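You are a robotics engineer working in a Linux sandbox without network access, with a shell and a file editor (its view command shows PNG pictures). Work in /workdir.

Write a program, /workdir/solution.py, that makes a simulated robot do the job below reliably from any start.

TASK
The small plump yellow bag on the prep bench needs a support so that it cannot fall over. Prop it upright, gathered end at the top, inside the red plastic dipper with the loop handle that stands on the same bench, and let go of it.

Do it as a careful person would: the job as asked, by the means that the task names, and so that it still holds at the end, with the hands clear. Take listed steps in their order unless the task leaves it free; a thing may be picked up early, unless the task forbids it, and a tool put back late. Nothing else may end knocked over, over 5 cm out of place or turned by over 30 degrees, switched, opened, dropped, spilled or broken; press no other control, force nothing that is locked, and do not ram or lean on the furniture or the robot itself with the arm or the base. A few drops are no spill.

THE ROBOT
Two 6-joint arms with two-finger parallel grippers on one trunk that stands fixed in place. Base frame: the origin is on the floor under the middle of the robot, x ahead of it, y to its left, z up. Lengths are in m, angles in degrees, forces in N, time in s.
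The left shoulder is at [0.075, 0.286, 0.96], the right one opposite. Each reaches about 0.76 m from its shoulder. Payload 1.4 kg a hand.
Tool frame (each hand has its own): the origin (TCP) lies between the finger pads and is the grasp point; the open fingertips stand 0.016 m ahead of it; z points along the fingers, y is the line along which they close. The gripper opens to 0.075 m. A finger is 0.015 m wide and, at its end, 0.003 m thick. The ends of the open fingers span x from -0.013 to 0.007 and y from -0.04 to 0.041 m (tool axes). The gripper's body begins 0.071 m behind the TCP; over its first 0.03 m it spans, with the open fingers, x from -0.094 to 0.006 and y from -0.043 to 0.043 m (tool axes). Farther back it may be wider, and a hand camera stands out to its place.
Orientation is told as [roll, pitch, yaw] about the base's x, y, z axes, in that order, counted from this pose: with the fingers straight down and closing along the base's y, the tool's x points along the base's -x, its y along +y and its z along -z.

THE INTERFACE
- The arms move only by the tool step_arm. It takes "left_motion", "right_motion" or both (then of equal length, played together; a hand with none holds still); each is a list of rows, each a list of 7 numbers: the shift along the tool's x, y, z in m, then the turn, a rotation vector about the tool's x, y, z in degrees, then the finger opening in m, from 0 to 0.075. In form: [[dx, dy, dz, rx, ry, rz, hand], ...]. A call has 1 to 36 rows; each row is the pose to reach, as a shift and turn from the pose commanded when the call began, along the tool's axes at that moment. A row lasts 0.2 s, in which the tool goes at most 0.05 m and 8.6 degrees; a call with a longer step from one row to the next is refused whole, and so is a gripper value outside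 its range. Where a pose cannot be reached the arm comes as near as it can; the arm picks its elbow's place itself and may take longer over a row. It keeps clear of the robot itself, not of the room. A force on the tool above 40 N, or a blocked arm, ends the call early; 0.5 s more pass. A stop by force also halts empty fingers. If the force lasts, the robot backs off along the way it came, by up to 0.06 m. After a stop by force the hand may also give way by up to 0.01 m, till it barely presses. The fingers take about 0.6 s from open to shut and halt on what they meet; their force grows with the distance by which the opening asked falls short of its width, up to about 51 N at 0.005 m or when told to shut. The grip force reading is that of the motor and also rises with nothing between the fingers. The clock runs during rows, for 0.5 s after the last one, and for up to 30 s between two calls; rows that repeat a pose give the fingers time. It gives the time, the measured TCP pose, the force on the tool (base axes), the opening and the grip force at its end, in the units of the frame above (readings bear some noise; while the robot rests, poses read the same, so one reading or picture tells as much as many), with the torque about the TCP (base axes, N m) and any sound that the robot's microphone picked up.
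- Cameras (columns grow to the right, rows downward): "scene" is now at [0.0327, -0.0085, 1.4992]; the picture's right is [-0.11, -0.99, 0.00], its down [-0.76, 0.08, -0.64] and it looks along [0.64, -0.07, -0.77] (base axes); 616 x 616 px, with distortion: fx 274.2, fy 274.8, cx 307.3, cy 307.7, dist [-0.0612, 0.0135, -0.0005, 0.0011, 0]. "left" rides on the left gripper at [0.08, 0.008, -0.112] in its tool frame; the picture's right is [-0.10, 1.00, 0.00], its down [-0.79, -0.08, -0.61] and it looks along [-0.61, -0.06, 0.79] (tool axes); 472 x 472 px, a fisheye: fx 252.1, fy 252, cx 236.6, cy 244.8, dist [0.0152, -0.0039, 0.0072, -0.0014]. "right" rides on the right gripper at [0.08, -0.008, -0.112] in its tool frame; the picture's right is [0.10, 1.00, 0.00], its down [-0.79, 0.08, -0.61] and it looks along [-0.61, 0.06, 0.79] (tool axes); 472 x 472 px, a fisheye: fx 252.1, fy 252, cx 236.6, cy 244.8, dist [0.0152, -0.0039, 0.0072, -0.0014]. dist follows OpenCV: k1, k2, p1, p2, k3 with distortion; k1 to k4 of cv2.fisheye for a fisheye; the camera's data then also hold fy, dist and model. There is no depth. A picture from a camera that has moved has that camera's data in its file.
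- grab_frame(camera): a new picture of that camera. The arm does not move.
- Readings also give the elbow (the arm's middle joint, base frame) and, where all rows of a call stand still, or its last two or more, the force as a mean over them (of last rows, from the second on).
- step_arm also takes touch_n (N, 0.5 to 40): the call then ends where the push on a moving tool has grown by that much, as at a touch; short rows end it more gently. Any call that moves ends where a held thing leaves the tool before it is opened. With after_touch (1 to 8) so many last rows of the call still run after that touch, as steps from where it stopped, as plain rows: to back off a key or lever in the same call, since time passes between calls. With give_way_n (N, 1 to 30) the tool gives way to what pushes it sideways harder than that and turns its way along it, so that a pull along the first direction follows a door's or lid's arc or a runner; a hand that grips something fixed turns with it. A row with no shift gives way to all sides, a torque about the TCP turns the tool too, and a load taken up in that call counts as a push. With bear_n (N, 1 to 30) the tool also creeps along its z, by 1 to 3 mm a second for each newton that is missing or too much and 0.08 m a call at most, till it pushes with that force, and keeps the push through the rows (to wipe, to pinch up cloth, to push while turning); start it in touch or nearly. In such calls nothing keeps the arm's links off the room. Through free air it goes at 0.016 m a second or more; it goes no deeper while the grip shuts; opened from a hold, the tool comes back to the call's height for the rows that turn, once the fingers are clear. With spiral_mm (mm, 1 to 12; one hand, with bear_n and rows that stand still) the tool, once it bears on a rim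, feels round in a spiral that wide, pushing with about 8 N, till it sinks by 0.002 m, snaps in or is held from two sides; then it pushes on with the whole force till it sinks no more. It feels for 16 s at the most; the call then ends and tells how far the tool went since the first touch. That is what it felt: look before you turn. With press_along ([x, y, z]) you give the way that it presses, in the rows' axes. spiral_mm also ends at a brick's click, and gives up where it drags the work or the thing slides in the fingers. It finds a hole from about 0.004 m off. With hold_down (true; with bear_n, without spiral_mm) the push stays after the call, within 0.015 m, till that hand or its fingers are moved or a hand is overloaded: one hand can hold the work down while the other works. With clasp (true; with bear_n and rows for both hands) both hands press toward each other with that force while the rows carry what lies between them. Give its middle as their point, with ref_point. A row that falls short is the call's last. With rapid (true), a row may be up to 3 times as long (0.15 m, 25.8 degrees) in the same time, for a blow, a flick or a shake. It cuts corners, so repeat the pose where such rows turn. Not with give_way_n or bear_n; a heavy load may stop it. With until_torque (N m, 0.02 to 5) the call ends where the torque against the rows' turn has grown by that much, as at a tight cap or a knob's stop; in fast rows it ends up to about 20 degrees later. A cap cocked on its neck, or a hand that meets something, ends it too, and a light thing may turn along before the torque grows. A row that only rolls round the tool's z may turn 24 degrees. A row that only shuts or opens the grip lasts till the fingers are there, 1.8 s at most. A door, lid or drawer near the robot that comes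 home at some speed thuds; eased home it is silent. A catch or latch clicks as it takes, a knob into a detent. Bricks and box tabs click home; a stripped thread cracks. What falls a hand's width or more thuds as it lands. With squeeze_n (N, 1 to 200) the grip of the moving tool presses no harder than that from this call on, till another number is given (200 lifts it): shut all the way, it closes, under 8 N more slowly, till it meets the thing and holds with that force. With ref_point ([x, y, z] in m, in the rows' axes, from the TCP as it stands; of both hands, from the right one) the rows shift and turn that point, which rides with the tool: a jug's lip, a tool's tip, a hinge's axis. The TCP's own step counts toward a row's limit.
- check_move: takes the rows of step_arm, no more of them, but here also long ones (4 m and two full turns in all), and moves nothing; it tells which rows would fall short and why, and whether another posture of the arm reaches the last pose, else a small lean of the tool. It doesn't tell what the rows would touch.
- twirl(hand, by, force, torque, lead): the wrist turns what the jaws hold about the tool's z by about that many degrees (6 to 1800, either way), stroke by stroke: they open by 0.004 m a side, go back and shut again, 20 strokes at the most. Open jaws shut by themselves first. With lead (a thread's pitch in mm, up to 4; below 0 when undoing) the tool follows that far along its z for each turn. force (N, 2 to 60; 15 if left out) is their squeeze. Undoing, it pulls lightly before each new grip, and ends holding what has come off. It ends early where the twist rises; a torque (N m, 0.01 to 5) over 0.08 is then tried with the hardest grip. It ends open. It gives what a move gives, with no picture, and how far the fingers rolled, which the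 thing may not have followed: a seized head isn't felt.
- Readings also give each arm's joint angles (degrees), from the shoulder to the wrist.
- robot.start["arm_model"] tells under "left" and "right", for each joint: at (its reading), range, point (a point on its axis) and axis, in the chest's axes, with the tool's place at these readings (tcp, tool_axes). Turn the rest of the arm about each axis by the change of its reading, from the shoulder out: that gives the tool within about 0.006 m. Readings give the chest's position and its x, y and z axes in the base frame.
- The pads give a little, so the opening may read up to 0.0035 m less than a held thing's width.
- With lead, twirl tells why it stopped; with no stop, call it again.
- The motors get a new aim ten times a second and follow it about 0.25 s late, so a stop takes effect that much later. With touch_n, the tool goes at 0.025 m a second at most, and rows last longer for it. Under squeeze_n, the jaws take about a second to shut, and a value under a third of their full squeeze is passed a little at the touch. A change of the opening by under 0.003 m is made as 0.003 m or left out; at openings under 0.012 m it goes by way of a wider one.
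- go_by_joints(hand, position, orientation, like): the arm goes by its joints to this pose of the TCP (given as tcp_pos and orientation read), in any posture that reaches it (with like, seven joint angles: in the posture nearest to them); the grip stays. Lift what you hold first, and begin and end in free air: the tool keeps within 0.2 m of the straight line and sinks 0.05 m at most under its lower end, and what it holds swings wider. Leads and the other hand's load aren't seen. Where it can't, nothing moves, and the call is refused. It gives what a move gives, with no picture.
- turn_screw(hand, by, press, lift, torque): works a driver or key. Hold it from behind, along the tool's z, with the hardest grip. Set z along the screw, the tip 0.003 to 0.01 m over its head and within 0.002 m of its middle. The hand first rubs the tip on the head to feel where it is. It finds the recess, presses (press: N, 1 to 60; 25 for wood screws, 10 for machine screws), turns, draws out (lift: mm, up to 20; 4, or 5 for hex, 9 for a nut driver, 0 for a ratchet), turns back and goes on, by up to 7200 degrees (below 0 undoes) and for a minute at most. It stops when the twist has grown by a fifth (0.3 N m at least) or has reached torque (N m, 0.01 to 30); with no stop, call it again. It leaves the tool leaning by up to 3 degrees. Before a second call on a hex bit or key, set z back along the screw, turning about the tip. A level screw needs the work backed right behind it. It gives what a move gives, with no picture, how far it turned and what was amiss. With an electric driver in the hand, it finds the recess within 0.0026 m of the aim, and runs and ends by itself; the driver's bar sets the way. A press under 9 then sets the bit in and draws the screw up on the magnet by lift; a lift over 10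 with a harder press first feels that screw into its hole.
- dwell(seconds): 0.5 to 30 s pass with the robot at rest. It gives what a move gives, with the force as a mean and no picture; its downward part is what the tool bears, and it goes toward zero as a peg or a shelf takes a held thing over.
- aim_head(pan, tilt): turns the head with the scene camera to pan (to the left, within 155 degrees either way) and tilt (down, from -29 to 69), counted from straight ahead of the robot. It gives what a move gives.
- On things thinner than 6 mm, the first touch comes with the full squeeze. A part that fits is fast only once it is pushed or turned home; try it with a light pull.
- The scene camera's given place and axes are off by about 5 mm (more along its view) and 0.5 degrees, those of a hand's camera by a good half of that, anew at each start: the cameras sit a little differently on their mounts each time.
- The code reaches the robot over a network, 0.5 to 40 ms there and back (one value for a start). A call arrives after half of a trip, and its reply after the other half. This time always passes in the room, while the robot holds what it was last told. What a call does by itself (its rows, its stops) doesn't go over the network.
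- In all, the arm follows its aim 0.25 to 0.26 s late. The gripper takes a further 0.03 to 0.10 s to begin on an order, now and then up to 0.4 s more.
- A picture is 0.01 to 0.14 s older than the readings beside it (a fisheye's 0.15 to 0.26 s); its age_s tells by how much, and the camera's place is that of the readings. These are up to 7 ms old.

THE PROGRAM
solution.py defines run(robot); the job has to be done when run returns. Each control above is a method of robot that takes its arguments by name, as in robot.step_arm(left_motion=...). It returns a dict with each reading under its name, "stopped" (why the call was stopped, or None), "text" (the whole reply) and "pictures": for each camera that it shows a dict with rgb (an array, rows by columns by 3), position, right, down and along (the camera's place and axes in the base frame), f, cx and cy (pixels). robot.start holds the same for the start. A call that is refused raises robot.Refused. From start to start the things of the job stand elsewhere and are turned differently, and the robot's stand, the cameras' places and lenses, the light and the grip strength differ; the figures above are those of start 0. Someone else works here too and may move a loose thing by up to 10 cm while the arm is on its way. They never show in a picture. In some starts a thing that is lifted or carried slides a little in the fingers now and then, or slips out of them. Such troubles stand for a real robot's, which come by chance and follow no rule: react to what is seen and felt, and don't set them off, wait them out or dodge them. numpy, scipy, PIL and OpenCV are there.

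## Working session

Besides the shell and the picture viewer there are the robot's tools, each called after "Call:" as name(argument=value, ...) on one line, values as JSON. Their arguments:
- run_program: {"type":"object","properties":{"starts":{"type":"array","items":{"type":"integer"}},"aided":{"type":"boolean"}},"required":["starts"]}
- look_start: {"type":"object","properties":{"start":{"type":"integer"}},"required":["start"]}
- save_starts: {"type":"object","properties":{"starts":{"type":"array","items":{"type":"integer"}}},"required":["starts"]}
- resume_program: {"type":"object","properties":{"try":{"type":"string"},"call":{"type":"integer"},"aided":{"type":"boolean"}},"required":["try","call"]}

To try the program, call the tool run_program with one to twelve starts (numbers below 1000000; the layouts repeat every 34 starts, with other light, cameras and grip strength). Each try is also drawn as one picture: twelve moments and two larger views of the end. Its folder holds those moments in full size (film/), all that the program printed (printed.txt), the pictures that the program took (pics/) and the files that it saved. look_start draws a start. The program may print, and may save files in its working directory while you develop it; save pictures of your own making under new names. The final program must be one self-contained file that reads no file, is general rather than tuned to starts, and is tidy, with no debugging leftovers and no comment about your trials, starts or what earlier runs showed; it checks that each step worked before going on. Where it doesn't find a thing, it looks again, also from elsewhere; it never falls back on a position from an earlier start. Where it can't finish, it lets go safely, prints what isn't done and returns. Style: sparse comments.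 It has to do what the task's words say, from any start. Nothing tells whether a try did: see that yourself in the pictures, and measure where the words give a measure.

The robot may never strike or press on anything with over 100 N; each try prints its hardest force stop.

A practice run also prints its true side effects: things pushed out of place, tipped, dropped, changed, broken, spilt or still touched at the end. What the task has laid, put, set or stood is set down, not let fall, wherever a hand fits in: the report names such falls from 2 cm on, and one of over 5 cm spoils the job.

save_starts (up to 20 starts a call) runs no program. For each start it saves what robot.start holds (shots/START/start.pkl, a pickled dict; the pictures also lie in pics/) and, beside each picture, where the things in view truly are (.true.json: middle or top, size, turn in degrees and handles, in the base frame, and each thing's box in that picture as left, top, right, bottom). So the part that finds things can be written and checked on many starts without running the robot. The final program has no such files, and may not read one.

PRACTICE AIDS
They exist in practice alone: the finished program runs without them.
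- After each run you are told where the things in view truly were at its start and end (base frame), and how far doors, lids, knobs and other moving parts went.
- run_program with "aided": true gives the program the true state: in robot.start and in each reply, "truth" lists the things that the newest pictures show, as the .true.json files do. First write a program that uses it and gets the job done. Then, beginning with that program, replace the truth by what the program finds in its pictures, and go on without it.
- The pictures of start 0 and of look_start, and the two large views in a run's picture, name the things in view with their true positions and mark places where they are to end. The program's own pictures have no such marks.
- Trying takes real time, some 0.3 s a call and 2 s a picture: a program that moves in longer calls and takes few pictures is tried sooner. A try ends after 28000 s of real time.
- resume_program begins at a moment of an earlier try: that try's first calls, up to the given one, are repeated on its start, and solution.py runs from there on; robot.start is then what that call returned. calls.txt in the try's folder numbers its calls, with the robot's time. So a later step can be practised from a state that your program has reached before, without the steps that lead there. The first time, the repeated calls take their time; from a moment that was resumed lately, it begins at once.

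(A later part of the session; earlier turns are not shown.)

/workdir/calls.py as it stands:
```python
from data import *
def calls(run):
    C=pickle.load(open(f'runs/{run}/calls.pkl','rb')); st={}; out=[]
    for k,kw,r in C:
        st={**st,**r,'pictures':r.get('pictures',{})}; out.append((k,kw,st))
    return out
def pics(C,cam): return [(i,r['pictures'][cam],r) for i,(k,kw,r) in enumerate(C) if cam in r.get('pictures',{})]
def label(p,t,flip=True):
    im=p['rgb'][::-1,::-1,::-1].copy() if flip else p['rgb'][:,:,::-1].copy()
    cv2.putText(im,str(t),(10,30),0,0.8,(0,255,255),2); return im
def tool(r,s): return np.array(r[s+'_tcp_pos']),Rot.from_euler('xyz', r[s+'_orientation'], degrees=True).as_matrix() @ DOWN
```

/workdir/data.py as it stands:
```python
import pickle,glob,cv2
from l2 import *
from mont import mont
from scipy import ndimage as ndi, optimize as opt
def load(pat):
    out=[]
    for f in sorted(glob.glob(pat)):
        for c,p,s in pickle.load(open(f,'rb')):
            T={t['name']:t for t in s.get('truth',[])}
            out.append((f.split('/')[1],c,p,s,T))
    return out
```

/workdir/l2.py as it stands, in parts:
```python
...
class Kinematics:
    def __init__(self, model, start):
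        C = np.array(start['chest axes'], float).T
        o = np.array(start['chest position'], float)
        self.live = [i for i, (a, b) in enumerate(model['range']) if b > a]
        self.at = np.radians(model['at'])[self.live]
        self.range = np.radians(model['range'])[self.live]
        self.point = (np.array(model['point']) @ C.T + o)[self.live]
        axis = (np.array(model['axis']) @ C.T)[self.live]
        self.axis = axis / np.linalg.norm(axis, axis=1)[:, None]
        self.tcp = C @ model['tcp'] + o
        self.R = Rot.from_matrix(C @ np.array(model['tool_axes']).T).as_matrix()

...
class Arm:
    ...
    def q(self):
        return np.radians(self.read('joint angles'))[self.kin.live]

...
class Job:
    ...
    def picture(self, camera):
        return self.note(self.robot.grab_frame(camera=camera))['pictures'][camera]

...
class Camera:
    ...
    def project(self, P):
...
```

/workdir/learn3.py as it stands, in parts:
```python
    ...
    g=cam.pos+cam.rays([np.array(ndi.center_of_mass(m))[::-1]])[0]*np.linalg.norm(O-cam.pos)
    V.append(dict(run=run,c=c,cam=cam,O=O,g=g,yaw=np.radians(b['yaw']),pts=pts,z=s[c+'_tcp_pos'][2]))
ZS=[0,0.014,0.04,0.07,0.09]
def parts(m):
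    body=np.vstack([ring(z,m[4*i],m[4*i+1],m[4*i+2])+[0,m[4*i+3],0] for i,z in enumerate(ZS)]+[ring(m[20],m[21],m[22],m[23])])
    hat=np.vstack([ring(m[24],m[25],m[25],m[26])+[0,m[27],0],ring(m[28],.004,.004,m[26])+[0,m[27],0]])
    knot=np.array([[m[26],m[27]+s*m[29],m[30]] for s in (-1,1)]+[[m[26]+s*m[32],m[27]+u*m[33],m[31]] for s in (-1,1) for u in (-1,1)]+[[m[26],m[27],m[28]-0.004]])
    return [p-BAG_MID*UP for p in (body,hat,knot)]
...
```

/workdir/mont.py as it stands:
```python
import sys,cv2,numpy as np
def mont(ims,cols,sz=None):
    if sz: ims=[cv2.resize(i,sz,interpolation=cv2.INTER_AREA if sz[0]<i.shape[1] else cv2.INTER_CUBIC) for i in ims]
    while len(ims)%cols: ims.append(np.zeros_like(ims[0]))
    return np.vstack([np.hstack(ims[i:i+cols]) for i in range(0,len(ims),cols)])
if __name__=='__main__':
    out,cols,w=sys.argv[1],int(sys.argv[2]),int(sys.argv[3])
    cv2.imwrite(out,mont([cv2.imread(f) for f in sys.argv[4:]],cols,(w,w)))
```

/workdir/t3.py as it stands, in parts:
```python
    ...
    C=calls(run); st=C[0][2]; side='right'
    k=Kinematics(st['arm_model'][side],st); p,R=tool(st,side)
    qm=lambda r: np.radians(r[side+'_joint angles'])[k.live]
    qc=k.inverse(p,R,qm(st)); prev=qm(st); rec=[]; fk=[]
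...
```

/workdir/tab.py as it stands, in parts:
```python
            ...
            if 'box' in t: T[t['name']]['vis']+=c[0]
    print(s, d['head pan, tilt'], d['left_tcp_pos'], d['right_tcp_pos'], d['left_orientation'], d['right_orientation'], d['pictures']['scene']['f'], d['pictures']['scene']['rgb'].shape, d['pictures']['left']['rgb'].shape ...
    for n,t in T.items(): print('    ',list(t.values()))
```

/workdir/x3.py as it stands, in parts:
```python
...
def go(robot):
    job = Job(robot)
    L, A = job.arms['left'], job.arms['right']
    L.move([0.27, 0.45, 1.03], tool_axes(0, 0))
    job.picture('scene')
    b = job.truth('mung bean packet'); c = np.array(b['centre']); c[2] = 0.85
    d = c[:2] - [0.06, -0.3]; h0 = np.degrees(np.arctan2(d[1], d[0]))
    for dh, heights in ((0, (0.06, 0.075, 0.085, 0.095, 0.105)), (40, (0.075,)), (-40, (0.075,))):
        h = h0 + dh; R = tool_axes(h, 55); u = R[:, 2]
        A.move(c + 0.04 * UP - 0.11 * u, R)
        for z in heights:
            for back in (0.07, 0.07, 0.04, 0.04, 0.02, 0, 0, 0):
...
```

```bash
cd /workdir; cat > t5.py <<'E'
from calls import *
D=load('runs/003_*/log.pkl')
S=[]
for side in ('right','left'):
  for run in sorted({r for r,*_ in D}):
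    P=[(p,s) for r,c,p,s,T in D if r==run and c==side]
    s0=pickle.load(open(f'shots/{run[9:]}/start.pkl','rb'))
    im=np.max([p['rgb'] for p,s in P]+[s0['pictures'][side]['rgb']],0).max(2)
    p,s=P[0]; S.append((side,run,cv2.GaussianBlur(np.minimum(im,130).astype(np.float32),(0,0),1),Camera(p),*tool(s,side)))
def score(s,edges,offs):
    side,run,im,cam,t,R=s; tot=0
    for a,b in edges:
        for sg in (-1,1):
            P=t+(np.linspace(a,b,12)*[1,sg,1])@R.T
            uv=cam.project(P[None]-(offs@R.T)[:,None])
            n=np.array([sg*(1 if a[1]>0.038 else -1)*1.5,0])
            f=lambda q: ndi.map_coordinates(im,[q[...,1],q[...,0]],order=1)
            tot=tot+(f(uv+n)-f(uv-n)).sum(1)
    return tot
def calib(s,edges):
    o=np.zeros(3)
    for step in (0.0012,0.0003):
        G=o+np.mgrid[-6:7,-6:7,-6:7].reshape(3,-1).T*step; sc=score(s,edges,G); o=G[sc.argmax()]
    return o,sc.max()/48
edges=[[[-0.012,.0375,.012],[-0.04,.0375,-.018]],[[0.006,.041,.012],[0.006,.045,-.006]]]
for it in range(4):
    O=np.array([calib(s,edges)[0] for s in S]); print(edges,(O.mean(0)*1000).round(1),(O.std(0)*1000).round(1))
    O-=O.mean(0)
    def mk(x): return [[[x[0],.0375,.012],[x[1],.0375,-.018]],[[0.006,x[2],.012],[0.006,x[3],-.006]]]
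    r=opt.minimize(lambda x:-sum(score(s,mk(x/1000),o[None])[0] for s,o in zip(S,O)),np.array([edges[0][0][0],edges[0][1][0],edges[1][0][1],edges[1][1][1]])*1000,method='Nelder-Mead')
    edges=mk((r.x/1000).round(4).tolist())
for s in S[::2]:
    o,sc=calib(s,edges); print(s[:2],(o*1000).round(1),round(sc))
E
python3 t5.py
```

```text
[[[-0.012, 0.0375, 0.012], [-0.04, 0.0375, -0.018]], [[0.006, 0.041, 0.012], [0.006, 0.045, -0.006]]] [-1.7 -0.2  8.5] [1.7 1.7 1. ]
[[[-0.0064, 0.0375, 0.012], [-0.0278, 0.0375, -0.018]], [[0.006, 0.0412, 0.012], [0.006, 0.0444, -0.006]]] [ 0.  -0.1 -0.4] [1.8 1.7 2.1]
[[[-0.0064, 0.0375, 0.012], [-0.028, 0.0375, -0.018]], [[0.006, 0.0413, 0.012], [0.006, 0.0445, -0.006]]] [ 0.1 -0.1 -0. ] [1.8 1.7 2.1]
[[[-0.0064, 0.0375, 0.012], [-0.028, 0.0375, -0.018]], [[0.006, 0.0413, 0.012], [0.006, 0.0445, -0.006]]] [ 0.1 -0.1 -0. ] [1.8 1.7 2.1]
('right', '003_start0') [-1.5  1.8  1.2] 41
('right', '003_start10') [ 2.7 -3.3 -3.6] 52
('right', '003_start12') [ 3.  -0.3 -1.8] 57
('right', '003_start17') [0.3 0.  2.4] 53
('right', '003_start5') [-1.5  1.8 -0.3] 41
('left', '003_start0') [ 1.8  0.9 -0.6] 48
('left', '003_start10') [-0.6 -2.1  3.3] 53
('left', '003_start12') [ 0.9  0.  -1.8] 54
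('left', '003_start17') [ 2.4  0.6 -0.6] 50
('left', '003_start5') [-1.2 -1.5  3.3] 39
```

```bash
cd /workdir; cat > main.py <<'E'
"""Stand the yellow bag upright inside the red dipper."""
from collections import namedtuple

import cv2
import numpy as np
from scipy import ndimage
from scipy.optimize import least_squares
from scipy.spatial.transform import Rotation

UP = np.array([0.0, 0.0, 1.0])
FINGERS_DOWN = np.diag([-1.0, 1.0, -1.0])
OPEN = 0.075
SQUEEZE = 18
BENCH = 0.80
BAG_MID = 0.05          # a bag's pose is told at this height over its foot
DIPPER_HEIGHT = 0.09    # a dipper's pose is told at the middle of its rim
DIPPER_DEPTH = 0.086
FRICTION = np.radians([0.2, 0.55, 0.42, 0.33, 0.33, 0.2])   # how far each joint trails its aim

Pose = namedtuple('Pose', 'pos R')
Fit = namedtuple('Fit', 'pose cost share')
Grasp = namedtuple('Grasp', 'arm heading lean height')


class Trouble(Exception):
    """A step did not work; the job goes on from a new look at the bench."""


# ---------------------------------------------------------------- geometry

def turn(vector):
    return cv2.Rodrigues(np.asarray(vector, float))[0]


def turn_vector(R):
    return Rotation.from_matrix(R).as_rotvec()


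def yaw(degrees):
    return turn(UP * np.radians(degrees))


def unit(v):
    return v / np.linalg.norm(v)


def angle(a, b):
    return np.degrees(np.arccos(np.clip(unit(a) @ unit(b), -1, 1)))


def align(a, b):
    axis = np.cross(a, b)
    return turn(axis / (np.linalg.norm(axis) + 1e-12) * np.radians(angle(a, b)))


def bearing(v):
    return np.degrees(np.arctan2(v[1], v[0]))


def level(heading):
    return yaw(heading)[:, 0]


def apart(a, b):
    return np.hypot(*(a - b)[:2])


def tool_axes(heading, lean):
    """The fingers lean from straight down toward the heading and close level."""
    return yaw(heading) @ turn([0, -np.radians(lean), 0]) @ FINGERS_DOWN


def moved(pose, shift):
    return Pose(pose.pos + shift, pose.R)


def backed(pose, distance):
    return moved(pose, -distance * pose.R[:, 2])


def compose(frame, local):
    return Pose(frame.pos + frame.R @ local.pos, frame.R @ local.R)


def relative(frame, pose):
    return Pose(frame.R.T @ (pose.pos - frame.pos), frame.R.T @ pose.R)


def between(a, b, k):
    return Pose(a.pos + k * (b.pos - a.pos), a.R @ turn(k * turn_vector(a.R.T @ b.R)))


def placed(points, pose):
    return np.asarray(points) @ pose.R.T + pose.pos


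def circle(n):
    a = np.linspace(0, 2 * np.pi, n, endpoint=False)
    return np.c_[np.cos(a), np.sin(a)]


def ring(z, a, b, x=0.0, n=16):
    return np.c_[circle(n) * [a, b] + [x, 0], np.full(n, z)]


# Shapes are lists of convex parts. The bag: body, frill and knot; it is narrowest along its y.
BAG = [part - BAG_MID * UP for part in (
    np.vstack([ring(0, .0255, .020), ring(.014, .030, .0257), ring(.04, .034, .028),
               ring(.07, .033, .026), ring(.09, .0256, .0224), ring(.1085, .006, .010, -.010)]),
    np.vstack([ring(.102, .028, .028, .009), ring(.117, .004, .004, .009)]),
    np.vstack([ring(.1205, .002, .02, .009, 4), ring(.125, .005, .011, .009, 4), [[.009, 0, .113]]]))]
DIPPER = [np.vstack([ring(-DIPPER_HEIGHT, .05, .05, n=32), ring(0, .06, .06, n=32)])]
HANDLE = np.array([[.07, 0, -.008], [.085, 0, -.008], [.1, 0, -.008]])
FINGER = np.array([[.007, 0, .017], [-.013, 0, .017], [.007, .004, .017],
                   [.008, .03, -.071], [-.094, .03, -.071], [-.094, 0, -.071]])
FINGER_EDGES = (([-.0064, .0375, .012], [-.028, .0375, -.018], -1), ([.006, .0413, .012], [.006, .0445, -.006], 1))
HAND_CAMERA = [.085, 0, -.118, .022]
HAND_BALLS = np.array([HAND_CAMERA, [.04, 0, -.14, .015], [0, 0, -.08, .01]] + [
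    [0, side * y, z, .008] for side in (-1, 1) for y, z in ((.036, .01), (.044, -.03), (.056, -.07))])


def clearance(tool, dipper, balls=HAND_BALLS):
    p = placed(balls[:, :3], tool)
    solids = [(dipper.pos, 0.06)] + [(h, 0.012) for h in placed(HANDLE, dipper)]
    return min(np.min(np.hypot(np.maximum(0, np.hypot(*(p - c)[:, :2].T) - r),
                               np.maximum(0, p[:, 2] - dipper.pos[2])) - balls[:, 3]) for c, r in solids)


# ---------------------------------------------------------------- seeing

NORMALS = circle(48)


def disc(radius):
    return cv2.getStructuringElement(cv2.MORPH_ELLIPSE, (2 * radius + 1,) * 2)


def grown(mask, radius):
    return cv2.dilate(mask.astype(np.uint8), disc(radius)) > 0


def blobs(mask, gap, least):
    labels = ndimage.label(grown(mask, gap))[0] * mask
    sizes = np.bincount(labels.ravel())
    return [labels == i for i in np.argsort(-sizes)[:12] if i and sizes[i] >= least]


def centroid(mask):
    return np.array(ndimage.center_of_mass(mask))[::-1]


class View:
    """One picture with its camera, and its yellow and red pixels."""

    def __init__(self, picture):
        self.rgb = np.ascontiguousarray(picture['rgb'])
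        self.pos = np.array(picture['position'], float)
        self.R = Rotation.from_matrix(np.array([picture[k] for k in ('right', 'down', 'along')]).T).as_matrix()
        self.f = np.array([picture['f'], picture.get('fy', picture['f'])])
        self.c = np.array([picture['cx'], picture['cy']])
        self.dist = np.array(picture.get('dist', np.zeros(5)), float)
        self.fisheye = picture.get('model') == 'fisheye'
        self.hidden = np.ones(self.rgb.shape[:2], bool)
        self.hidden[3:-3, 3:-3] = False
        smooth = cv2.GaussianBlur(self.rgb.astype(np.float32), (0, 0), 0.7)
        high, low = smooth.max(2), smooth.min(2)
        grey = smooth[(high > 30) & (high < 240) & (high - low < 0.35 * high)]
        self.colour = smooth / np.median(grey / grey.mean(1, keepdims=True), 0)
        r, g, b = np.moveaxis(self.colour, 2, 0)
        self.yellow = np.minimum(r, g) - b - np.maximum(r - g, 2 * (g - r)) > 0.2 * (np.maximum(r, g) + 12)
        self.red = r - np.maximum(g, b) - np.abs(g - b) > 0.33 * (r + 15)

    def project(self, points):
        p = (np.asarray(points, float) - self.pos) @ self.R
        k = self.dist
        if self.fisheye:
            r = np.hypot(p[..., 0], p[..., 1]) + 1e-12
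            a = np.arctan2(r, p[..., 2])
            s = a * a
            xy = p[..., :2] * (a * (1 + s * (k[0] + s * (k[1] + s * (k[2] + s * k[3])))) / r)[..., None]
        else:
            x, y = p[..., 0] / p[..., 2], p[..., 1] / p[..., 2]
            s = x * x + y * y
            g = 1 + s * (k[0] + s * (k[1] + s * k[4]))
            xy = np.stack([x * g + 2 * k[2] * x * y + k[3] * (s + 2 * x * x),
                           y * g + 2 * k[3] * x * y + k[2] * (s + 2 * y * y)], -1)
        return xy * self.f + self.c

    def ray(self, pixel):
        K = np.array([[self.f[0], 0, self.c[0]], [0, self.f[1], self.c[1]], [0, 0, 1]])
        undistort = cv2.fisheye.undistortPoints if self.fisheye else cv2.undistortPoints
        return unit(self.R @ np.r_[undistort(np.array([[pixel]], float), K, self.dist).ravel(), 1])

    def at_height(self, pixel, z):
        d = self.ray(pixel)
        return self.pos + d * (z - self.pos[2]) / min(d[2], -1e-3)

    def sample(self, image, points):
        u = self.project(points)
        return ndimage.map_coordinates(image.astype(np.float32), [u[..., 1], u[..., 0]], order=1)

    def silhouette(self, shape, pose):
        mask = np.zeros(self.rgb.shape[:2], np.uint8)
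        for part in shape:
            pixels = np.clip(self.project(placed(part, pose)), -2000, 2000).round().astype(np.int32)
            cv2.fillConvexPoly(mask, cv2.convexHull(pixels), 1)
        return mask > 0

    def outline(self, mask, hidden=False, n=100):
        contours = cv2.findContours(mask.astype(np.uint8), cv2.RETR_EXTERNAL, cv2.CHAIN_APPROX_NONE)[0]
        points = np.vstack([np.zeros((0, 1, 2), int), *contours])[:, 0]
        points = points[~(self.hidden | hidden)[points[:, 1], points[:, 0]]]
        return points[np.linspace(0, len(points) - 1, min(n, len(points))).astype(int)].astype(float)

    def fit(self, shape, points, guess, shift, swing, loss='cauchy'):
        """The pose whose silhouette runs through the points; shift and swing are the guess's likely errors."""
        if len(points) < 15:
            return Fit(guess, np.inf, 0.0)
        scale = np.r_[np.broadcast_to(shift, 3), np.radians(np.broadcast_to(swing, 3))]
        along = points @ NORMALS.T
        grain = 1.5 if self.fisheye else 0.8

        def pose(x):
            return Pose(guess.pos + x[:3] * scale[:3], turn(x[3:] * scale[3:]) @ guess.R)

        def misses(x):
            p = pose(x)
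            gaps = [(along - (self.project(placed(part, p)) @ NORMALS.T).max(0)).max(1) for part in shape]
            return np.r_[(np.min(gaps, 0) + 0.5) / grain, x]

        result = least_squares(misses, np.zeros(6), loss=loss, max_nfev=25, ftol=1e-4)
        return Fit(pose(result.x), result.cost, np.mean(np.abs(result.fun[:-6]) < 2))


def mount_error(view, tool):
    """How far a hand camera sits from its given place (tool axes), from the open fingers' edges."""
    image = cv2.GaussianBlur(np.minimum(view.rgb.max(2), 130).astype(np.float32), (0, 0), 1)
    best = np.zeros(3)
    for step in (0.0012, 0.0003):
        offsets = best + step * np.mgrid[-5:6, -5:6, -5:6].reshape(3, -1).T
        contrast = 0
        for a, b, outward in FINGER_EDGES:
            for side in (-1, 1):
                edge = np.linspace(a, b, 12) * [1, side, 1] - offsets[:, None]
                across = np.array([0, side * outward * 0.0009, 0])
                contrast += (view.sample(image, placed(edge + across, tool))
                             - view.sample(image, placed(edge - across, tool))).mean(1) / 4
        best = offsets[np.argmax(contrast)]
    return best if contrast.max() > 10 else np.zeros(3)


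def over_bench(pos):
    return 0.4 < pos[0] < 0.95 and abs(pos[1]) < 0.6


def find_dipper(view):
    """The dipper in a scene picture; its x points along the handle."""
    best = None
    for blob in blobs(view.red, 1, 200):
        middle = view.at_height(centroid(blob), BENCH + 0.05)
        guess = Pose(np.r_[middle[:2], BENCH + DIPPER_HEIGHT], np.eye(3))
        if not over_bench(middle):
            continue
        fit = view.fit(DIPPER, view.outline(blob, grown(view.yellow, 3)), guess, [.03, .03, .003], 0.5, 'soft_l1')
        inside = view.silhouette(DIPPER, fit.pose)
        overlap = (inside & (blob | view.yellow)).sum() / (inside | blob).sum()
        if overlap > 0.7 and (best is None or overlap > best[0]):
            best = overlap, fit.pose.pos, grown(inside, 1)
    if best is None:
        return None
    _, pos, inside = best
    evidence = view.red * (3.0 - 2 * inside)
    poses = [Pose(pos, yaw(a)) for a in range(0, 360, 5)]
    scores = [view.sample(evidence, placed(HANDLE, p)).sum() for p in poses]
    return poses[np.argmax(ndimage.gaussian_filter1d(scores, 2, mode='wrap'))]


def find_bag(view, dipper):
    """The bag in a scene picture."""
    best = None
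    for blob in blobs(view.yellow, 1, 60):
        middle = view.at_height(centroid(blob), BENCH + 0.06)
        if not over_bench(middle):
            continue
        points = view.outline(blob)
        for a in range(0, 360, 90):
            fit = view.fit(BAG, points, Pose(np.r_[middle[:2], BENCH + BAG_MID], yaw(a)), [.03, .03, .002], [1, 1, 45])
            inside = view.silhouette(BAG, fit.pose)
            overlap = (inside & blob).sum() / (inside | blob).sum()
            if overlap > 0.55 and (best is None or overlap > best[0]):
                best = overlap, fit.pose
    return best and best[1]


def bag_outline(view, guess, hidden=False):
    """The bag's outline in a hand picture, and the guess shifted onto it."""
    expected = view.silhouette(BAG, guess) & ~view.hidden & ~np.asarray(hidden)
    found = blobs(view.yellow, 2, max(200, 0.25 * expected.sum()))
    if not found or not expected.any():
        raise Trouble('the hand camera does not see the bag')
    blob = min(found, key=lambda b: np.linalg.norm(centroid(b) - centroid(expected)) / np.sqrt(b.sum()))
    blob = cv2.morphologyEx(blob.astype(np.uint8), cv2.MORPH_CLOSE, disc(4)) > 0
    swing = align(view.ray(centroid(expected)), view.ray(centroid(blob)))
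    return view.outline(blob, hidden), Pose(view.pos + swing @ (guess.pos - view.pos), guess.R)


def sight_bag(view, guess, swing=(4, 4, 8)):
    points, guess = bag_outline(view, guess)
    rough = view.fit(BAG, points, guess, 0.03, swing, 'soft_l1').pose
    fit = view.fit(BAG, points, Pose(rough.pos, guess.R), 0.02, swing)
    if fit.share < 0.5:
        raise Trouble('the bag does not look as expected')
    return fit.pose


def yaw_costs(view, guess, yaws):
    points, guess = bag_outline(view, guess)
    pos = view.fit(BAG, points, guess, 0.03, [4, 4, 1], 'soft_l1').pose.pos
    return np.array([view.fit(BAG, points, Pose(pos, yaw(a)), 0.03, [4, 4, 0.1]).cost for a in yaws])


def sight_dipper(view, guess):
    near = grown(view.silhouette(DIPPER, guess), 60)
    found = blobs(view.red, 1, 150)
    if not found:
        raise Trouble('the hand camera does not see the dipper')
    red = sum((b for b in found if b.sum() > 0.15 * found[0].sum() and (b & near).any()), found[0])
    red = cv2.morphologyEx(red.astype(np.uint8), cv2.MORPH_OPEN, disc(3)) > 0
    points = view.outline(red, grown(view.yellow, 6), 150)
    middle = view.pos + view.ray(centroid(red)) * np.linalg.norm(guess.pos - 0.04 * UP - view.pos)
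    fits = []
    for pos in (guess.pos, middle + 0.04 * UP):
        rough = view.fit(DIPPER, points, Pose(pos, guess.R), 0.03, [3, 3, 0.1], 'soft_l1').pose
        fits.append(view.fit(DIPPER, points, rough, 0.02, [3, 3, 0.1]))
    fit = min(fits, key=lambda f: f.cost)
    if fit.share < 0.5:
        raise Trouble('the dipper does not look as expected')
    return fit.pose


def near_wall(view, dipper):
    """The pixels where the dipper's wall hides what is inside it."""
    return grown(view.silhouette(DIPPER, dipper) & ~view.silhouette([DIPPER[0][32:]], dipper), 5 if view.fisheye else 1)


# ---------------------------------------------------------------- moving

class Kinematics:
    def __init__(self, model, start):
        chest = Pose(np.array(start['chest position'], float), np.array(start['chest axes'], float).T)
        self.joints = [i for i, (low, high) in enumerate(model['range']) if high > low]
        self.at = np.radians(model['at'])[self.joints]
        self.range = np.radians(model['range'])[self.joints]
        self.points = placed(model['point'], chest)[self.joints]
        self.axes = np.array([unit(chest.R @ model['axis'][i]) for i in self.joints])
        axes = Rotation.from_matrix(np.array(model['tool_axes']).T).as_matrix()
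        self.tool = compose(chest, Pose(np.array(model['tcp'], float), axes))

    def forward(self, q):
        frame, axes, points = Pose(np.zeros(3), np.eye(3)), [], []
        for axis, point, change in zip(self.axes, self.points, q - self.at):
            axes.append(frame.R @ axis)
            points.append(placed(point, frame))
            R = turn(axis * change)
            frame = compose(frame, Pose(point - R @ point, R))
        return compose(frame, self.tool), np.array(axes), np.array(points)

    def inverse(self, goal, q):
        last = np.inf
        for i in range(40):
            pose, axes, points = self.forward(q)
            error = np.r_[goal.pos - pose.pos, 0.2 * cv2.Rodrigues(goal.R @ pose.R.T)[0].ravel()]
            size = np.linalg.norm(error)
            if size < 1e-4:
                return q
            if i > 10 and size > 0.97 * last:
                break
            last = size
            J = np.vstack([np.cross(axes, pose.pos - points).T, 0.2 * axes.T])
            step = J.T @ np.linalg.solve(J @ J.T + 5e-5 * np.eye(6), error)
            q = np.clip(q + step * min(1, 0.4 / np.abs(step).max()), *self.range.T)
        return None


class Arm:
    def __init__(self, job, side):
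        self.job, self.side = job, side
        self.kin = Kinematics(job.state['arm_model'][side], job.state)
        self.base = self.kin.points[0]
        self.home = Pose(np.array([0.33, np.sign(self.base[1]) * 0.43, 1.04]), tool_axes(0, 10))
        self.grip = OPEN
        self.lag = np.zeros(6)
        self.mount = np.zeros(3)
        self.held = None

    def read(self, name):
        return np.array(self.job.state[f'{self.side}_{name}'], float)

    @property
    def pose(self):
        R = Rotation.from_euler('xyz', self.read('orientation'), degrees=True).as_matrix()
        return Pose(self.read('tcp_pos'), R @ FINGERS_DOWN)

    @property
    def q(self):
        q = np.radians(self.read('joint angles'))[self.kin.joints]
        refined = self.kin.inverse(self.pose, q)
        return q if refined is None else refined

    def outward(self, pos):
        return bearing(pos - self.base)

    def reaches(self, *poses, spare=12):
        """Whether the poses can be taken with so many degrees left in every joint."""
        q = self.kin.at
        for pose in poses:
            q = self.kin.inverse(pose, q)
            if q is None or np.degrees(np.abs(self.kin.range - q[:, None]).min()) < spare:
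                return False
        return True

    def within_reach(self, pose):
        """The pose, leaning a little further if the arm would else be stretched."""
        for extra in range(0, 13, 2):
            leaned = Pose(pose.pos, pose.R @ turn([0, -np.radians(extra), 0]))
            if self.reaches(leaned, spare=7):
                return leaned
        raise Trouble('out of reach')

    def send(self, rows, **options):
        rows = [[float(x) for x in (*row, self.grip)] for row in rows]
        reply = self.job.note(self.job.robot.step_arm(**{self.side + '_motion': rows}, **options))
        if reply['stopped']:
            self.lag = np.zeros(6)
            raise Trouble(f'the {self.side} arm was stopped: {reply["stopped"]}')

    def move(self, goal, step=0.028):
        """Go straight to the goal, each joint aimed ahead by its friction."""
        start, q, lag = self.pose, self.q, self.lag
        n = int(max(1, np.ceil(np.linalg.norm(goal.pos - start.pos) / step),
                    np.ceil(np.degrees(np.linalg.norm(turn_vector(start.R.T @ goal.R))) / 5)))
        first, origin, rows = q, self.kin.forward(q + lag)[0], []
        for k in range(1, min(n, 36) + 1):
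            ahead = self.kin.inverse(between(start, goal, k / n), q)
            if ahead is None:
                raise Trouble('out of reach')
            lag, q = np.clip(lag + 6 * (ahead - q), -FRICTION, FRICTION), ahead
            aim = relative(origin, self.kin.forward(q + lag)[0])
            rows.append([*aim.pos, *np.degrees(turn_vector(aim.R))])
        self.send(rows)
        reached = self.q
        self.lag = np.where(np.abs(reached - first) > np.radians(0.2), lag,
                            np.clip(lag + q - reached, -FRICTION, FRICTION))
        if n > 36:
            self.move(goal, step)

    def fingers(self, opening, rows=5, **options):
        self.grip = opening
        self.send([[0] * 6] * rows, **options)

    def look(self):
        view, tool = self.job.look(self.side), self.pose
        view.pos = view.pos + tool.R @ self.mount
        view.hidden[int(view.c[1] + 0.27 * view.f[1]):] = True
        view.hidden |= grown(view.rgb.max(2) < 6, 4)
        fingers = [(FINGER + [0, self.read('opening') / 2, 0]) * [1, side, 1] for side in (-1, 1)]
        view.hidden |= grown(view.silhouette(fingers, tool), 4)
        return view


# ---------------------------------------------------------------- planning

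def grip_height(lean):
    """The lowest hold that keeps the fingers off the rim when the bag stands in the dipper."""
    return max(0.066, DIPPER_DEPTH + 0.014 - 0.04 / np.tan(np.radians(lean + 4)))


def grasp_pose(bag, grasp):
    axis = bag.R[:, 2]
    return Pose(bag.pos + (grasp.height - BAG_MID) * axis, align(UP, axis) @ tool_axes(grasp.heading, grasp.lean))


def askew(bag, heading):
    """Degrees between the fingers' closing line and the bag's narrow side."""
    return abs((heading - bearing(bag.R[:, 0]) + 90) % 180 - 90)


def standing(pos, R, base=BENCH):
    return Pose(np.r_[pos[:2], base + BAG_MID], R)


def heading_into(dipper, grasp):
    """A heading at which this grasp can lower the bag into the dipper, or None."""
    bag = standing(dipper.pos, np.eye(3), dipper.pos[2] - DIPPER_DEPTH)
    for off in (0, 12, -12, 24, -24, 36, -36):
        heading = grasp.arm.outward(dipper.pos) + off
        tool = grasp_pose(bag, grasp._replace(heading=heading))
        if (clearance(tool, dipper, np.array([HAND_CAMERA])) > 0.012
                and grasp.arm.reaches(tool, moved(tool, 0.11 * UP))):
            return heading
    return None


def grasps(arm, bag, dipper, leans, height):
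    """Ways to take the standing bag with their costs, the easiest first."""
    found = []
    for lean in leans:
        for off in range(-60, 61, 5):
            grasp = Grasp(arm, arm.outward(bag.pos) + off, lean, height(lean))
            tool = grasp_pose(bag, grasp)
            room = min(clearance(backed(tool, d), dipper) for d in (0, 0.04))
            cost = max(0, askew(bag, grasp.heading) - 15) + 0.2 * abs(off) + 0.7 * (lean - 45) + 2000 * max(0, 0.03 - room)
            if room > 0.005:
                found.append((cost, grasp, tool))
    for cost, grasp, tool in sorted(found, key=lambda f: f[0]):
        if arm.reaches(tool, moved(tool, 0.03 * UP), backed(tool, 0.1), spare=15):
            yield cost, grasp


def direct_grasp(arms, bag, dipper):
    """The easiest grasp that also reaches into the dipper, with its cost."""
    best = np.inf, None
    for arm in arms:
        leans = [lean for lean in (45, 50, 55, 60)
                 if heading_into(dipper, Grasp(arm, 0, lean, grip_height(lean))) is not None]
        option = next(grasps(arm, bag, dipper, leans, grip_height), best)
        best = min(best, option, key=lambda o: o[0])
    return best


def bare_spots(view, dipper, bag):
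    """Places well inside the bench's edges where nothing stands."""
    clear = grown(view.silhouette(BAG, bag), 6)
    grid = np.array([[x, y, BENCH] for x in np.arange(0.5, 0.71, 0.025) for y in np.arange(-0.35, 0.36, 0.03)])
    smooth = cv2.GaussianBlur(np.log(view.colour + 10), (0, 0), 1)
    edges = np.hypot(cv2.Sobel(smooth, -1, 1, 0), cv2.Sobel(smooth, -1, 0, 1)).max(2) / 8
    busy = (edges > 0.05) & ~clear
    around = np.vstack([ring(0, r, r, n=48) for r in np.arange(0.01, 0.066, 0.005)])
    ball = np.array([[0, 0, 0, 0.035]])
    return [p for p in grid if view.sample(busy, p + around).mean() < 0.01
            and clearance(Pose(p, np.eye(3)), dipper, ball) > 0.05]


def way_point(arms, grasp, bag, dipper, spots):
    """Where and at which heading to stand the bag so that the next grasp can finish the job."""
    placer = min(arms, key=lambda arm: apart(arm.base, dipper.pos))
    for spot in sorted(spots, key=lambda p: apart(p, bag.pos) + 4 * max(0, apart(p, placer.base) - 0.58)):
        wanted = placer.outward(spot)
        for heading in sorted(grasp.arm.outward(spot) + np.arange(-50, 51, 10), key=lambda h: abs(h - wanted)):
            there = standing(spot, yaw(heading - grasp.heading) @ bag.R)
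            tool = grasp_pose(there, grasp._replace(heading=heading))
            if (askew(there, wanted) < 40 and clearance(tool, dipper) > 0.03
                    and grasp.arm.reaches(tool, moved(tool, 0.04 * UP), spare=15)
                    and direct_grasp([placer], there, dipper)[0] < 25):
                return spot, heading
    return None


# ---------------------------------------------------------------- the job

class Job:
    def __init__(self, robot):
        self.robot = robot
        self.state = dict(robot.start)
        self.arms = [Arm(self, side) for side in ('left', 'right')]

    def note(self, reply):
        self.state.update(reply)
        return reply

    def look(self, camera):
        return View(self.robot.grab_frame(camera=camera)['pictures'][camera])

    def park(self, arm):
        if np.linalg.norm(arm.pose.pos - arm.home.pos) < 0.03:
            return
        if arm.pose.pos[2] < 0.98:
            back = backed(arm.pose, 0.07)
            arm.move(arm.within_reach(moved(back, max(0, 1.0 - back.pos[2]) * UP)))
        arm.move(arm.home)

    def survey(self):
        for pan, tilt in ((0, 50), (20, 55), (-20, 55), (0, 38)):
            if np.abs(np.array(self.state['head pan, tilt']) - [pan, tilt]).max() > 2:
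                self.note(self.robot.aim_head(pan=pan, tilt=tilt))
            view = self.look('scene')
            dipper = find_dipper(view)
            bag = dipper and find_bag(view, dipper)
            if bag:
                return view, bag, dipper
        raise Trouble('the bag is not found' if dipper else 'the dipper is not found')

    def study(self, arm, bag, dipper):
        """Look at the standing bag from two sides to learn how it is turned."""
        yaws = np.arange(0, 360, 15)
        costs, seen = 0, bag
        outward = arm.outward(bag.pos)
        for off in (0, -30 * np.sign(arm.base[1] - bag.pos[1])):
            arm.move(arm.within_reach(Pose(seen.pos + 0.1 * UP - 0.1 * level(outward + off), tool_axes(outward + off, 52))))
            view = arm.look()
            costs = costs + yaw_costs(view, seen, yaws)
            seen = sight_bag(view, Pose(seen.pos, yaw(yaws[np.argmin(costs)])))
            if apart(seen.pos, bag.pos) > 0.04:
                raise Trouble('the bag has been moved')
        return Pose(bag.pos, yaw(bearing(seen.R[:, 0]))), seen

    def take(self, grasp, seen):
        """Close in on the bag by the hand camera, grip it and lift it a little."""
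        arm = grasp.arm
        seen = Pose(seen.pos, yaw(bearing(seen.R[:, 0])))
        start = backed(grasp_pose(seen, grasp), 0.11)
        arm.move(arm.within_reach(moved(start, 0.015 * UP)))
        slack = 0.04
        for back, tolerance in ((0.075, 0.006), (0.045, 0.0025), (0.02, 0.003), (0, 0.003)):
            for _ in range(4):
                last, seen = seen, sight_bag(arm.look(), seen)
                if apart(seen.pos, last.pos) > slack:
                    raise Trouble('the bag has been moved')
                slack = 0.02
                if back > 0.04:
                    axes = arm.within_reach(grasp_pose(seen, grasp)).R
                goal = backed(Pose(grasp_pose(seen, grasp).pos, axes), back)
                if np.linalg.norm(relative(arm.pose, goal).pos * [0.6, 1, 0.6]) < tolerance:
                    break
                arm.move(goal, 0.01)
        arm.held = relative(arm.pose, seen)
        arm.fingers(0.0, 8, squeeze_n=SQUEEZE)
        self.check_hold(arm)
        foot = arm.pose.pos[2]
        arm.move(arm.within_reach(moved(arm.pose, 0.025 * UP)), 0.008)
        self.check_hold(arm)
        return foot

    def check_hold(self, arm, view=None, hidden=False):
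        """Make sure that the bag is in the fingers, and note how it sits there."""
        if arm.read('opening') < 0.02:
            raise Trouble('the bag is not in the fingers')
        view = view or arm.look()
        guess = compose(arm.pose, arm.held)
        points, shifted = bag_outline(view, guess, hidden)
        fit = view.fit(BAG, points, guess, 0.003, 2.5)
        slid = view.fit(BAG, points, view.fit(BAG, points, shifted, 0.015, 15, 'soft_l1').pose, 0.015, 10)
        if slid.cost < fit.cost - 8:
            fit = slid
        if fit.share < 0.4 or np.linalg.norm(fit.pose.pos - arm.pose.pos) > 0.08:
            raise Trouble('the bag is not seen in the fingers')
        arm.held = relative(arm.pose, fit.pose)

    def holding(self, arm, foot, up, R):
        """The tool's pose, near the axes R, that stands the held bag along up on foot."""
        R = align(R @ arm.held.R[:, 2], up) @ R
        R = arm.within_reach(Pose(foot + BAG_MID * up - R @ arm.held.pos, R)).R
        return Pose(foot + R @ (BAG_MID * arm.held.R[:, 2] - arm.held.pos), R)

    def touch_down(self, arm, most):
        """Lower the bag in short steps till the arm no longer follows."""
        start = arm.pose
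        owed = 0.0
        while owed < 0.005 and start.pos[2] - arm.pose.pos[2] < most:
            before = arm.pose.pos[2]
            arm.move(Pose(np.r_[start.pos[:2], before - 0.004], start.R))
            sunk = before - arm.pose.pos[2]
            owed = 0.0 if sunk > 0.003 else owed + 0.004 - sunk
        return owed >= 0.005

    def let_go(self, arm):
        arm.held = None
        arm.fingers(min(OPEN, float(arm.read('opening')) + 0.018))
        arm.move(arm.within_reach(moved(backed(arm.pose, 0.04), 0.025 * UP)), 0.01)
        arm.fingers(OPEN, 2)

    def put_on_bench(self, grasp, spot, heading, level_z):
        arm = grasp.arm
        R = yaw(heading - bearing(arm.pose.R[:, 2])) @ arm.pose.R
        foot = compose(arm.pose, arm.held)
        shift = spot - (foot.pos - BAG_MID * foot.R[:, 2])
        arm.move(arm.within_reach(Pose(np.r_[(arm.pose.pos + shift)[:2], level_z + 0.03], R)), 0.02)
        self.check_hold(arm)
        arm.move(Pose(np.r_[arm.pose.pos[:2], level_z + 0.012], arm.pose.R), 0.006)
        self.touch_down(arm, 0.04)
        self.let_go(arm)

    def put_in_dipper(self, grasp, dipper, level_z):
        arm = grasp.arm
        heading = heading_into(dipper, grasp)
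        high = level_z + DIPPER_HEIGHT + 0.025
        arm.move(arm.within_reach(moved(arm.pose, (high - arm.pose.pos[2]) * UP - 0.015 * level(arm.outward(arm.pose.pos)))), 0.015)
        self.check_hold(arm)
        R = yaw(heading - bearing(arm.pose.R[:, 2])) @ arm.pose.R
        arm.move(arm.within_reach(Pose(np.r_[dipper.pos[:2], high] - 0.02 * level(heading), R)), 0.02)
        seen = moved(dipper, (level_z - BENCH - grasp.height) * UP)
        for height, tolerance in ((DIPPER_DEPTH + 0.018, 0.005), (0.05, 0.004), (0.012, 0.004)):
            for _ in range(4):
                view = arm.look()
                seen = sight_dipper(view, seen)
                self.check_hold(arm, view, near_wall(view, seen) if height < DIPPER_DEPTH else False)
                up = seen.R[:, 2]
                goal = self.holding(arm, seen.pos + (height - DIPPER_DEPTH) * up + 0.004 * level(heading), up, R)
                if np.linalg.norm(goal.pos - arm.pose.pos) < tolerance:
                    break
                arm.move(goal, 0.012)
        self.touch_down(arm, 0.025)
        self.let_go(arm)

    def round(self):
        view, bag, dipper = self.survey()
        arm = min(self.arms, key=lambda arm: apart(arm.base, bag.pos))
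        bag, seen = self.study(arm, bag, dipper)
        cost, grasp = direct_grasp(self.arms, bag, dipper)
        stop = None
        if cost > 40:
            for _, first in grasps(arm, bag, dipper, (50, 58, 66), lambda lean: 0.066):
                stop = way_point(self.arms, first, bag, dipper, bare_spots(view, dipper, bag))
                if stop:
                    grasp = first
                break
        if grasp is None:
            raise Trouble('no hand can take the bag')
        print('plan', grasp.arm.side, np.round(grasp[1:], 3), round(askew(bag, grasp.heading)), round(min(cost, 999)), stop)
        if grasp.arm is not arm:
            self.park(arm)
            arm, seen = grasp.arm, moved(bag, 0.015 * UP)
        level_z = self.take(grasp, seen)
        if stop:
            self.put_on_bench(grasp, *stop, level_z)
        else:
            self.put_in_dipper(grasp, dipper, level_z)
        return not stop

    def work(self):
        for arm in self.arms:
            self.park(arm)
            arm.mount = mount_error(arm.look(), arm.pose)
        for _ in range(4):
            done = False
            try:
                done = self.round()
            except Trouble as trouble:
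                print(self.state['t'], trouble)
                done = any(arm.held for arm in self.arms)
            for arm in self.arms:
                if arm.grip < OPEN:
                    self.let_go(arm)
                self.park(arm)
            if done:
                return


def run(robot):
    Job(robot).work()
E
cat > dbg.py <<'E'


import pickle, traceback
class Spy:
    def __init__(self, robot):
        self._r = robot; self.calls = []; self.notes = []
    def __getattr__(self, k):
        v = getattr(self._r, k)
        if k in ('start', 'Refused') or not callable(v): return v
        def f(**kw):
            r = v(**kw); self.calls.append((k, kw, dict(r))); return r
        return f
    def save(self):
        pickle.dump([('start', {}, dict(self._r.start))] + self.calls, open('calls.pkl', 'wb'))
        pickle.dump(self.notes, open('notes.pkl', 'wb'))
_run = run
def _plain(x):
    if isinstance(x, Arm): return x.side
    if isinstance(x, (View, Job)): return None
    if isinstance(x, np.ndarray) and x.size > 50: return None
    if isinstance(x, (tuple, list)): return [_plain(y) for y in x]
    return None if callable(x) else x
def run(robot):
    spy = Spy(robot)
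    def wrap(owner, name):
        fn = owner[name] if isinstance(owner, dict) else getattr(owner, name)
        def g(*a, **k):
            n0 = len(spy.calls)
            try: out = fn(*a, **k)
            except Exception as e:
                spy.notes.append((name, n0, len(spy.calls), _plain(a), 'EXC ' + str(e), None)); raise
            spy.notes.append((name, n0, len(spy.calls), _plain(a), _plain(out), _plain(a[1].held) if name == 'check_hold' else None)); return out
        if isinstance(owner, dict): owner[name] = g
        else: setattr(owner, name, g)
    for n in ('sight_bag', 'sight_dipper', 'find_bag', 'find_dipper', 'mount_error'): wrap(globals(), n)
    for n in ('check_hold', 'touch_down', 'take', 'let_go'): wrap(Job, n)
    wrap(Arm, 'move')
    try: _run(spy)
    finally:
        spy.grab_frame(camera='scene'); spy.save()
E
cat > off.py <<'E'
import pickle,glob,sys,time
from main import *
from mont import mont
def calls(run):
    C=pickle.load(open(f'runs/{run}/calls.pkl','rb')); st={}; out=[]
    for k,kw,r in C:
        st={**st,**r,'pictures':r.get('pictures',{})}; out.append((k,kw,st))
    return out
def notes(run): return pickle.load(open(f'runs/{run}/notes.pkl','rb'))
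def pics(C,cam=None): return [(i,c,p,r) for i,(k,kw,r) in enumerate(C) for c,p in r['pictures'].items() if cam in (None,c) and i]
def label(p,t):
    im=p['rgb'][::-1,::-1,::-1].copy() if p['model']=='fisheye' else p['rgb'][150:450,150:450,::-1].copy()
    im=cv2.resize(im,(472,472)); cv2.putText(im,str(t),(10,30),0,0.9,(0,255,255),2); return im
def tool(r,s): return Pose(np.array(r[s+'_tcp_pos']),Rotation.from_euler('xyz', r[s+'_orientation'], degrees=True).as_matrix() @ FINGERS_DOWN)
def truth(r): return {t['name']:t for t in r.get('truth',[])}
class Fake:
    def __init__(s,start): s.start=start
E
cat > t6.py <<'E'
from off import *
for f in sorted(glob.glob('runs/003*/log.pkl')):
    c,p,s=pickle.load(open(f,'rb'))[0]; T=truth(s); v=View(p); t0=time.time()
    d=find_dipper(v); b=find_bag(v,d); tb=T['mung bean packet']; td=T.get('dipper') or T['water dipper']
    job=Job(Fake(pickle.load(open('shots/'+f.split('start')[1].split('/')[0]+'/start.pkl','rb'))))
    b=Pose(b.pos,yaw(tb['yaw'])); t1=time.time()
    cost,g=direct_grasp(job.arms,b,d); t2=time.time()
    sp=bare_spots(v,d,b)
    c1,g1=next(grasps(job.arms[1],b,d,(50,58,66),lambda l:.066)); w=way_point(job.arms,g1,b,d,sp)
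    print(f[5:16],((b.pos-tb['centre'])*1000).round()[:2],((d.pos-td.get('top',td.get('centre')))*1000).round()[:2],round((bearing(d.R[:,0])-td['yaw']+180)%360-180),'|',round(min(cost,999)),g and (g.arm.side,round(g.heading),g.lean,round(askew(b,g.heading))),'|',round(c1),g1.lean,len(sp),w and (w[0].round(3)[:2],round(w[1])),np.round([t1-t0,t2-t1,time.time()-t2],1))
E
python3 t6.py
```

```text
Traceback (most recent call last):
  File "/workdir/t6.py", line 4, in <module>
    d=find_dipper(v); b=find_bag(v,d); tb=T['mung bean packet']; td=T.get('dipper') or T['water dipper']
                                                                                       ~^^^^^^^^^^^^^^^^
KeyError: 'water dipper'
```

```bash
cd /workdir; sed -i "s/td=T.get('dipper') or T\['water dipper'\]/td=[t for _,_,s2 in pickle.load(open(f,'rb')) for t in s2['truth'] if t['name']=='dipper'][0]/" t6.py; python3 t6.py
```

```text
003_start0/ [-6.  6.] [-15.   6.] 57 | 5 ('left', -50, 50, 16) | 22 50 96 (array([ 0.525, -0.05 ]), -22) [0.1 0.1 0.1]
003_start1/ [24.  4.] [-6. -4.] -78 | 999 None | 6 50 75 (array([ 0.55, -0.02]), -20) [0.1 0.2 0.1]
003_start10 [0. 2.] [-3.  4.] 10 | 36 ('left', 3, 60, 32) | 4 50 94 (array([ 0.525, -0.02 ]), -19) [0.1 0.1 0.1]
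003_start11 [ 9. -3.] [-3. -6.] -58 | 999 None | 12 58 89 (array([ 0.55, -0.02]), -20) [0.1 0.2 0.1]
003_start12 [-3.  1.] [-1.  3.] 177 | 1 ('right', 9, 45, 12) | 4 50 103 (array([ 0.525, -0.08 ]), -25) [0.1 0.1 0.1]
003_start14 [-4.  7.] [-10.  15.] 10 | 14 ('right', 27, 60, 13) | 6 50 60 (array([ 0.575, -0.05 ]), -14) [0.1 0.2 0.1]
003_start17 [ 5. -2.] [ 7. -1.] -142 | 28 ('left', -54, 60, 29) | 26 50 66 None [ 0.1  0.1 11.1]
003_start2/ [ 4. -2.] [-15.  -6.] -98 | 5 ('right', -14, 45, 11) | 8 50 80 (array([ 0.525, -0.08 ]), -15) [0.1 0.2 0.1]
003_start5/ [ 7. -7.] [ 0. -2.] 134 | 10 ('left', -78, 45, 18) | 14 50 100 (array([ 0.525, -0.02 ]), -19) [0.1 0.1 0.1]
003_start7/ [9. 3.] [2. 5.] 33 | 0 ('left', -44, 45, 9) | 16 50 104 (array([ 0.55, -0.14]), -32) [0.1 0.  0.1]
```

```bash
cd /workdir; cat > t7.py <<'E'
from off import *
ims=[]
for f in sorted(glob.glob('runs/003*/log.pkl')):
    L=pickle.load(open(f,'rb')); c,p,s=L[0]; v=View(p)
    td=[t for _,_,s2 in L for t in s2['truth'] if t['name']=='dipper'][0]
    d=find_dipper(v); b=find_bag(v,d); u=v.project(d.pos).astype(int)
    im=v.rgb[:,:,::-1].copy(); K=5
    im=cv2.resize(im,None,fx=K,fy=K,interpolation=cv2.INTER_CUBIC)
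    for m,col in ((v.red,(255,255,255)),(v.yellow,(255,0,0))):
        cv2.drawContours(im,cv2.findContours(cv2.resize(m.astype(np.uint8),None,fx=K,fy=K,interpolation=0),1,1)[0],-1,col,1)
    for q in v.project(placed(HANDLE,Pose(d.pos,yaw(td['yaw'])))): cv2.circle(im,((q+.5)*K).astype(int),2,(0,255,0),-1)
    for q in v.project(placed(DIPPER[0],d)): cv2.circle(im,((q+.5)*K).astype(int),1,(255,255,0),-1)
    for q in v.project(placed(np.vstack(BAG),b)): cv2.circle(im,((q+.5)*K).astype(int),1,(0,0,255),-1)
    w=v.project(b.pos).astype(int)
    ims.append(np.hstack([im[(u[1]-30)*K:(u[1]+40)*K,(u[0]-42)*K:(u[0]+42)*K],im[(w[1]-35)*K:(w[1]+35)*K,(w[0]-22)*K:(w[0]+22)*K]]))
cv2.imwrite('v/m1.png',mont(ims[:6],3))
E
python3 t7.py
```

```text
(no output)
```

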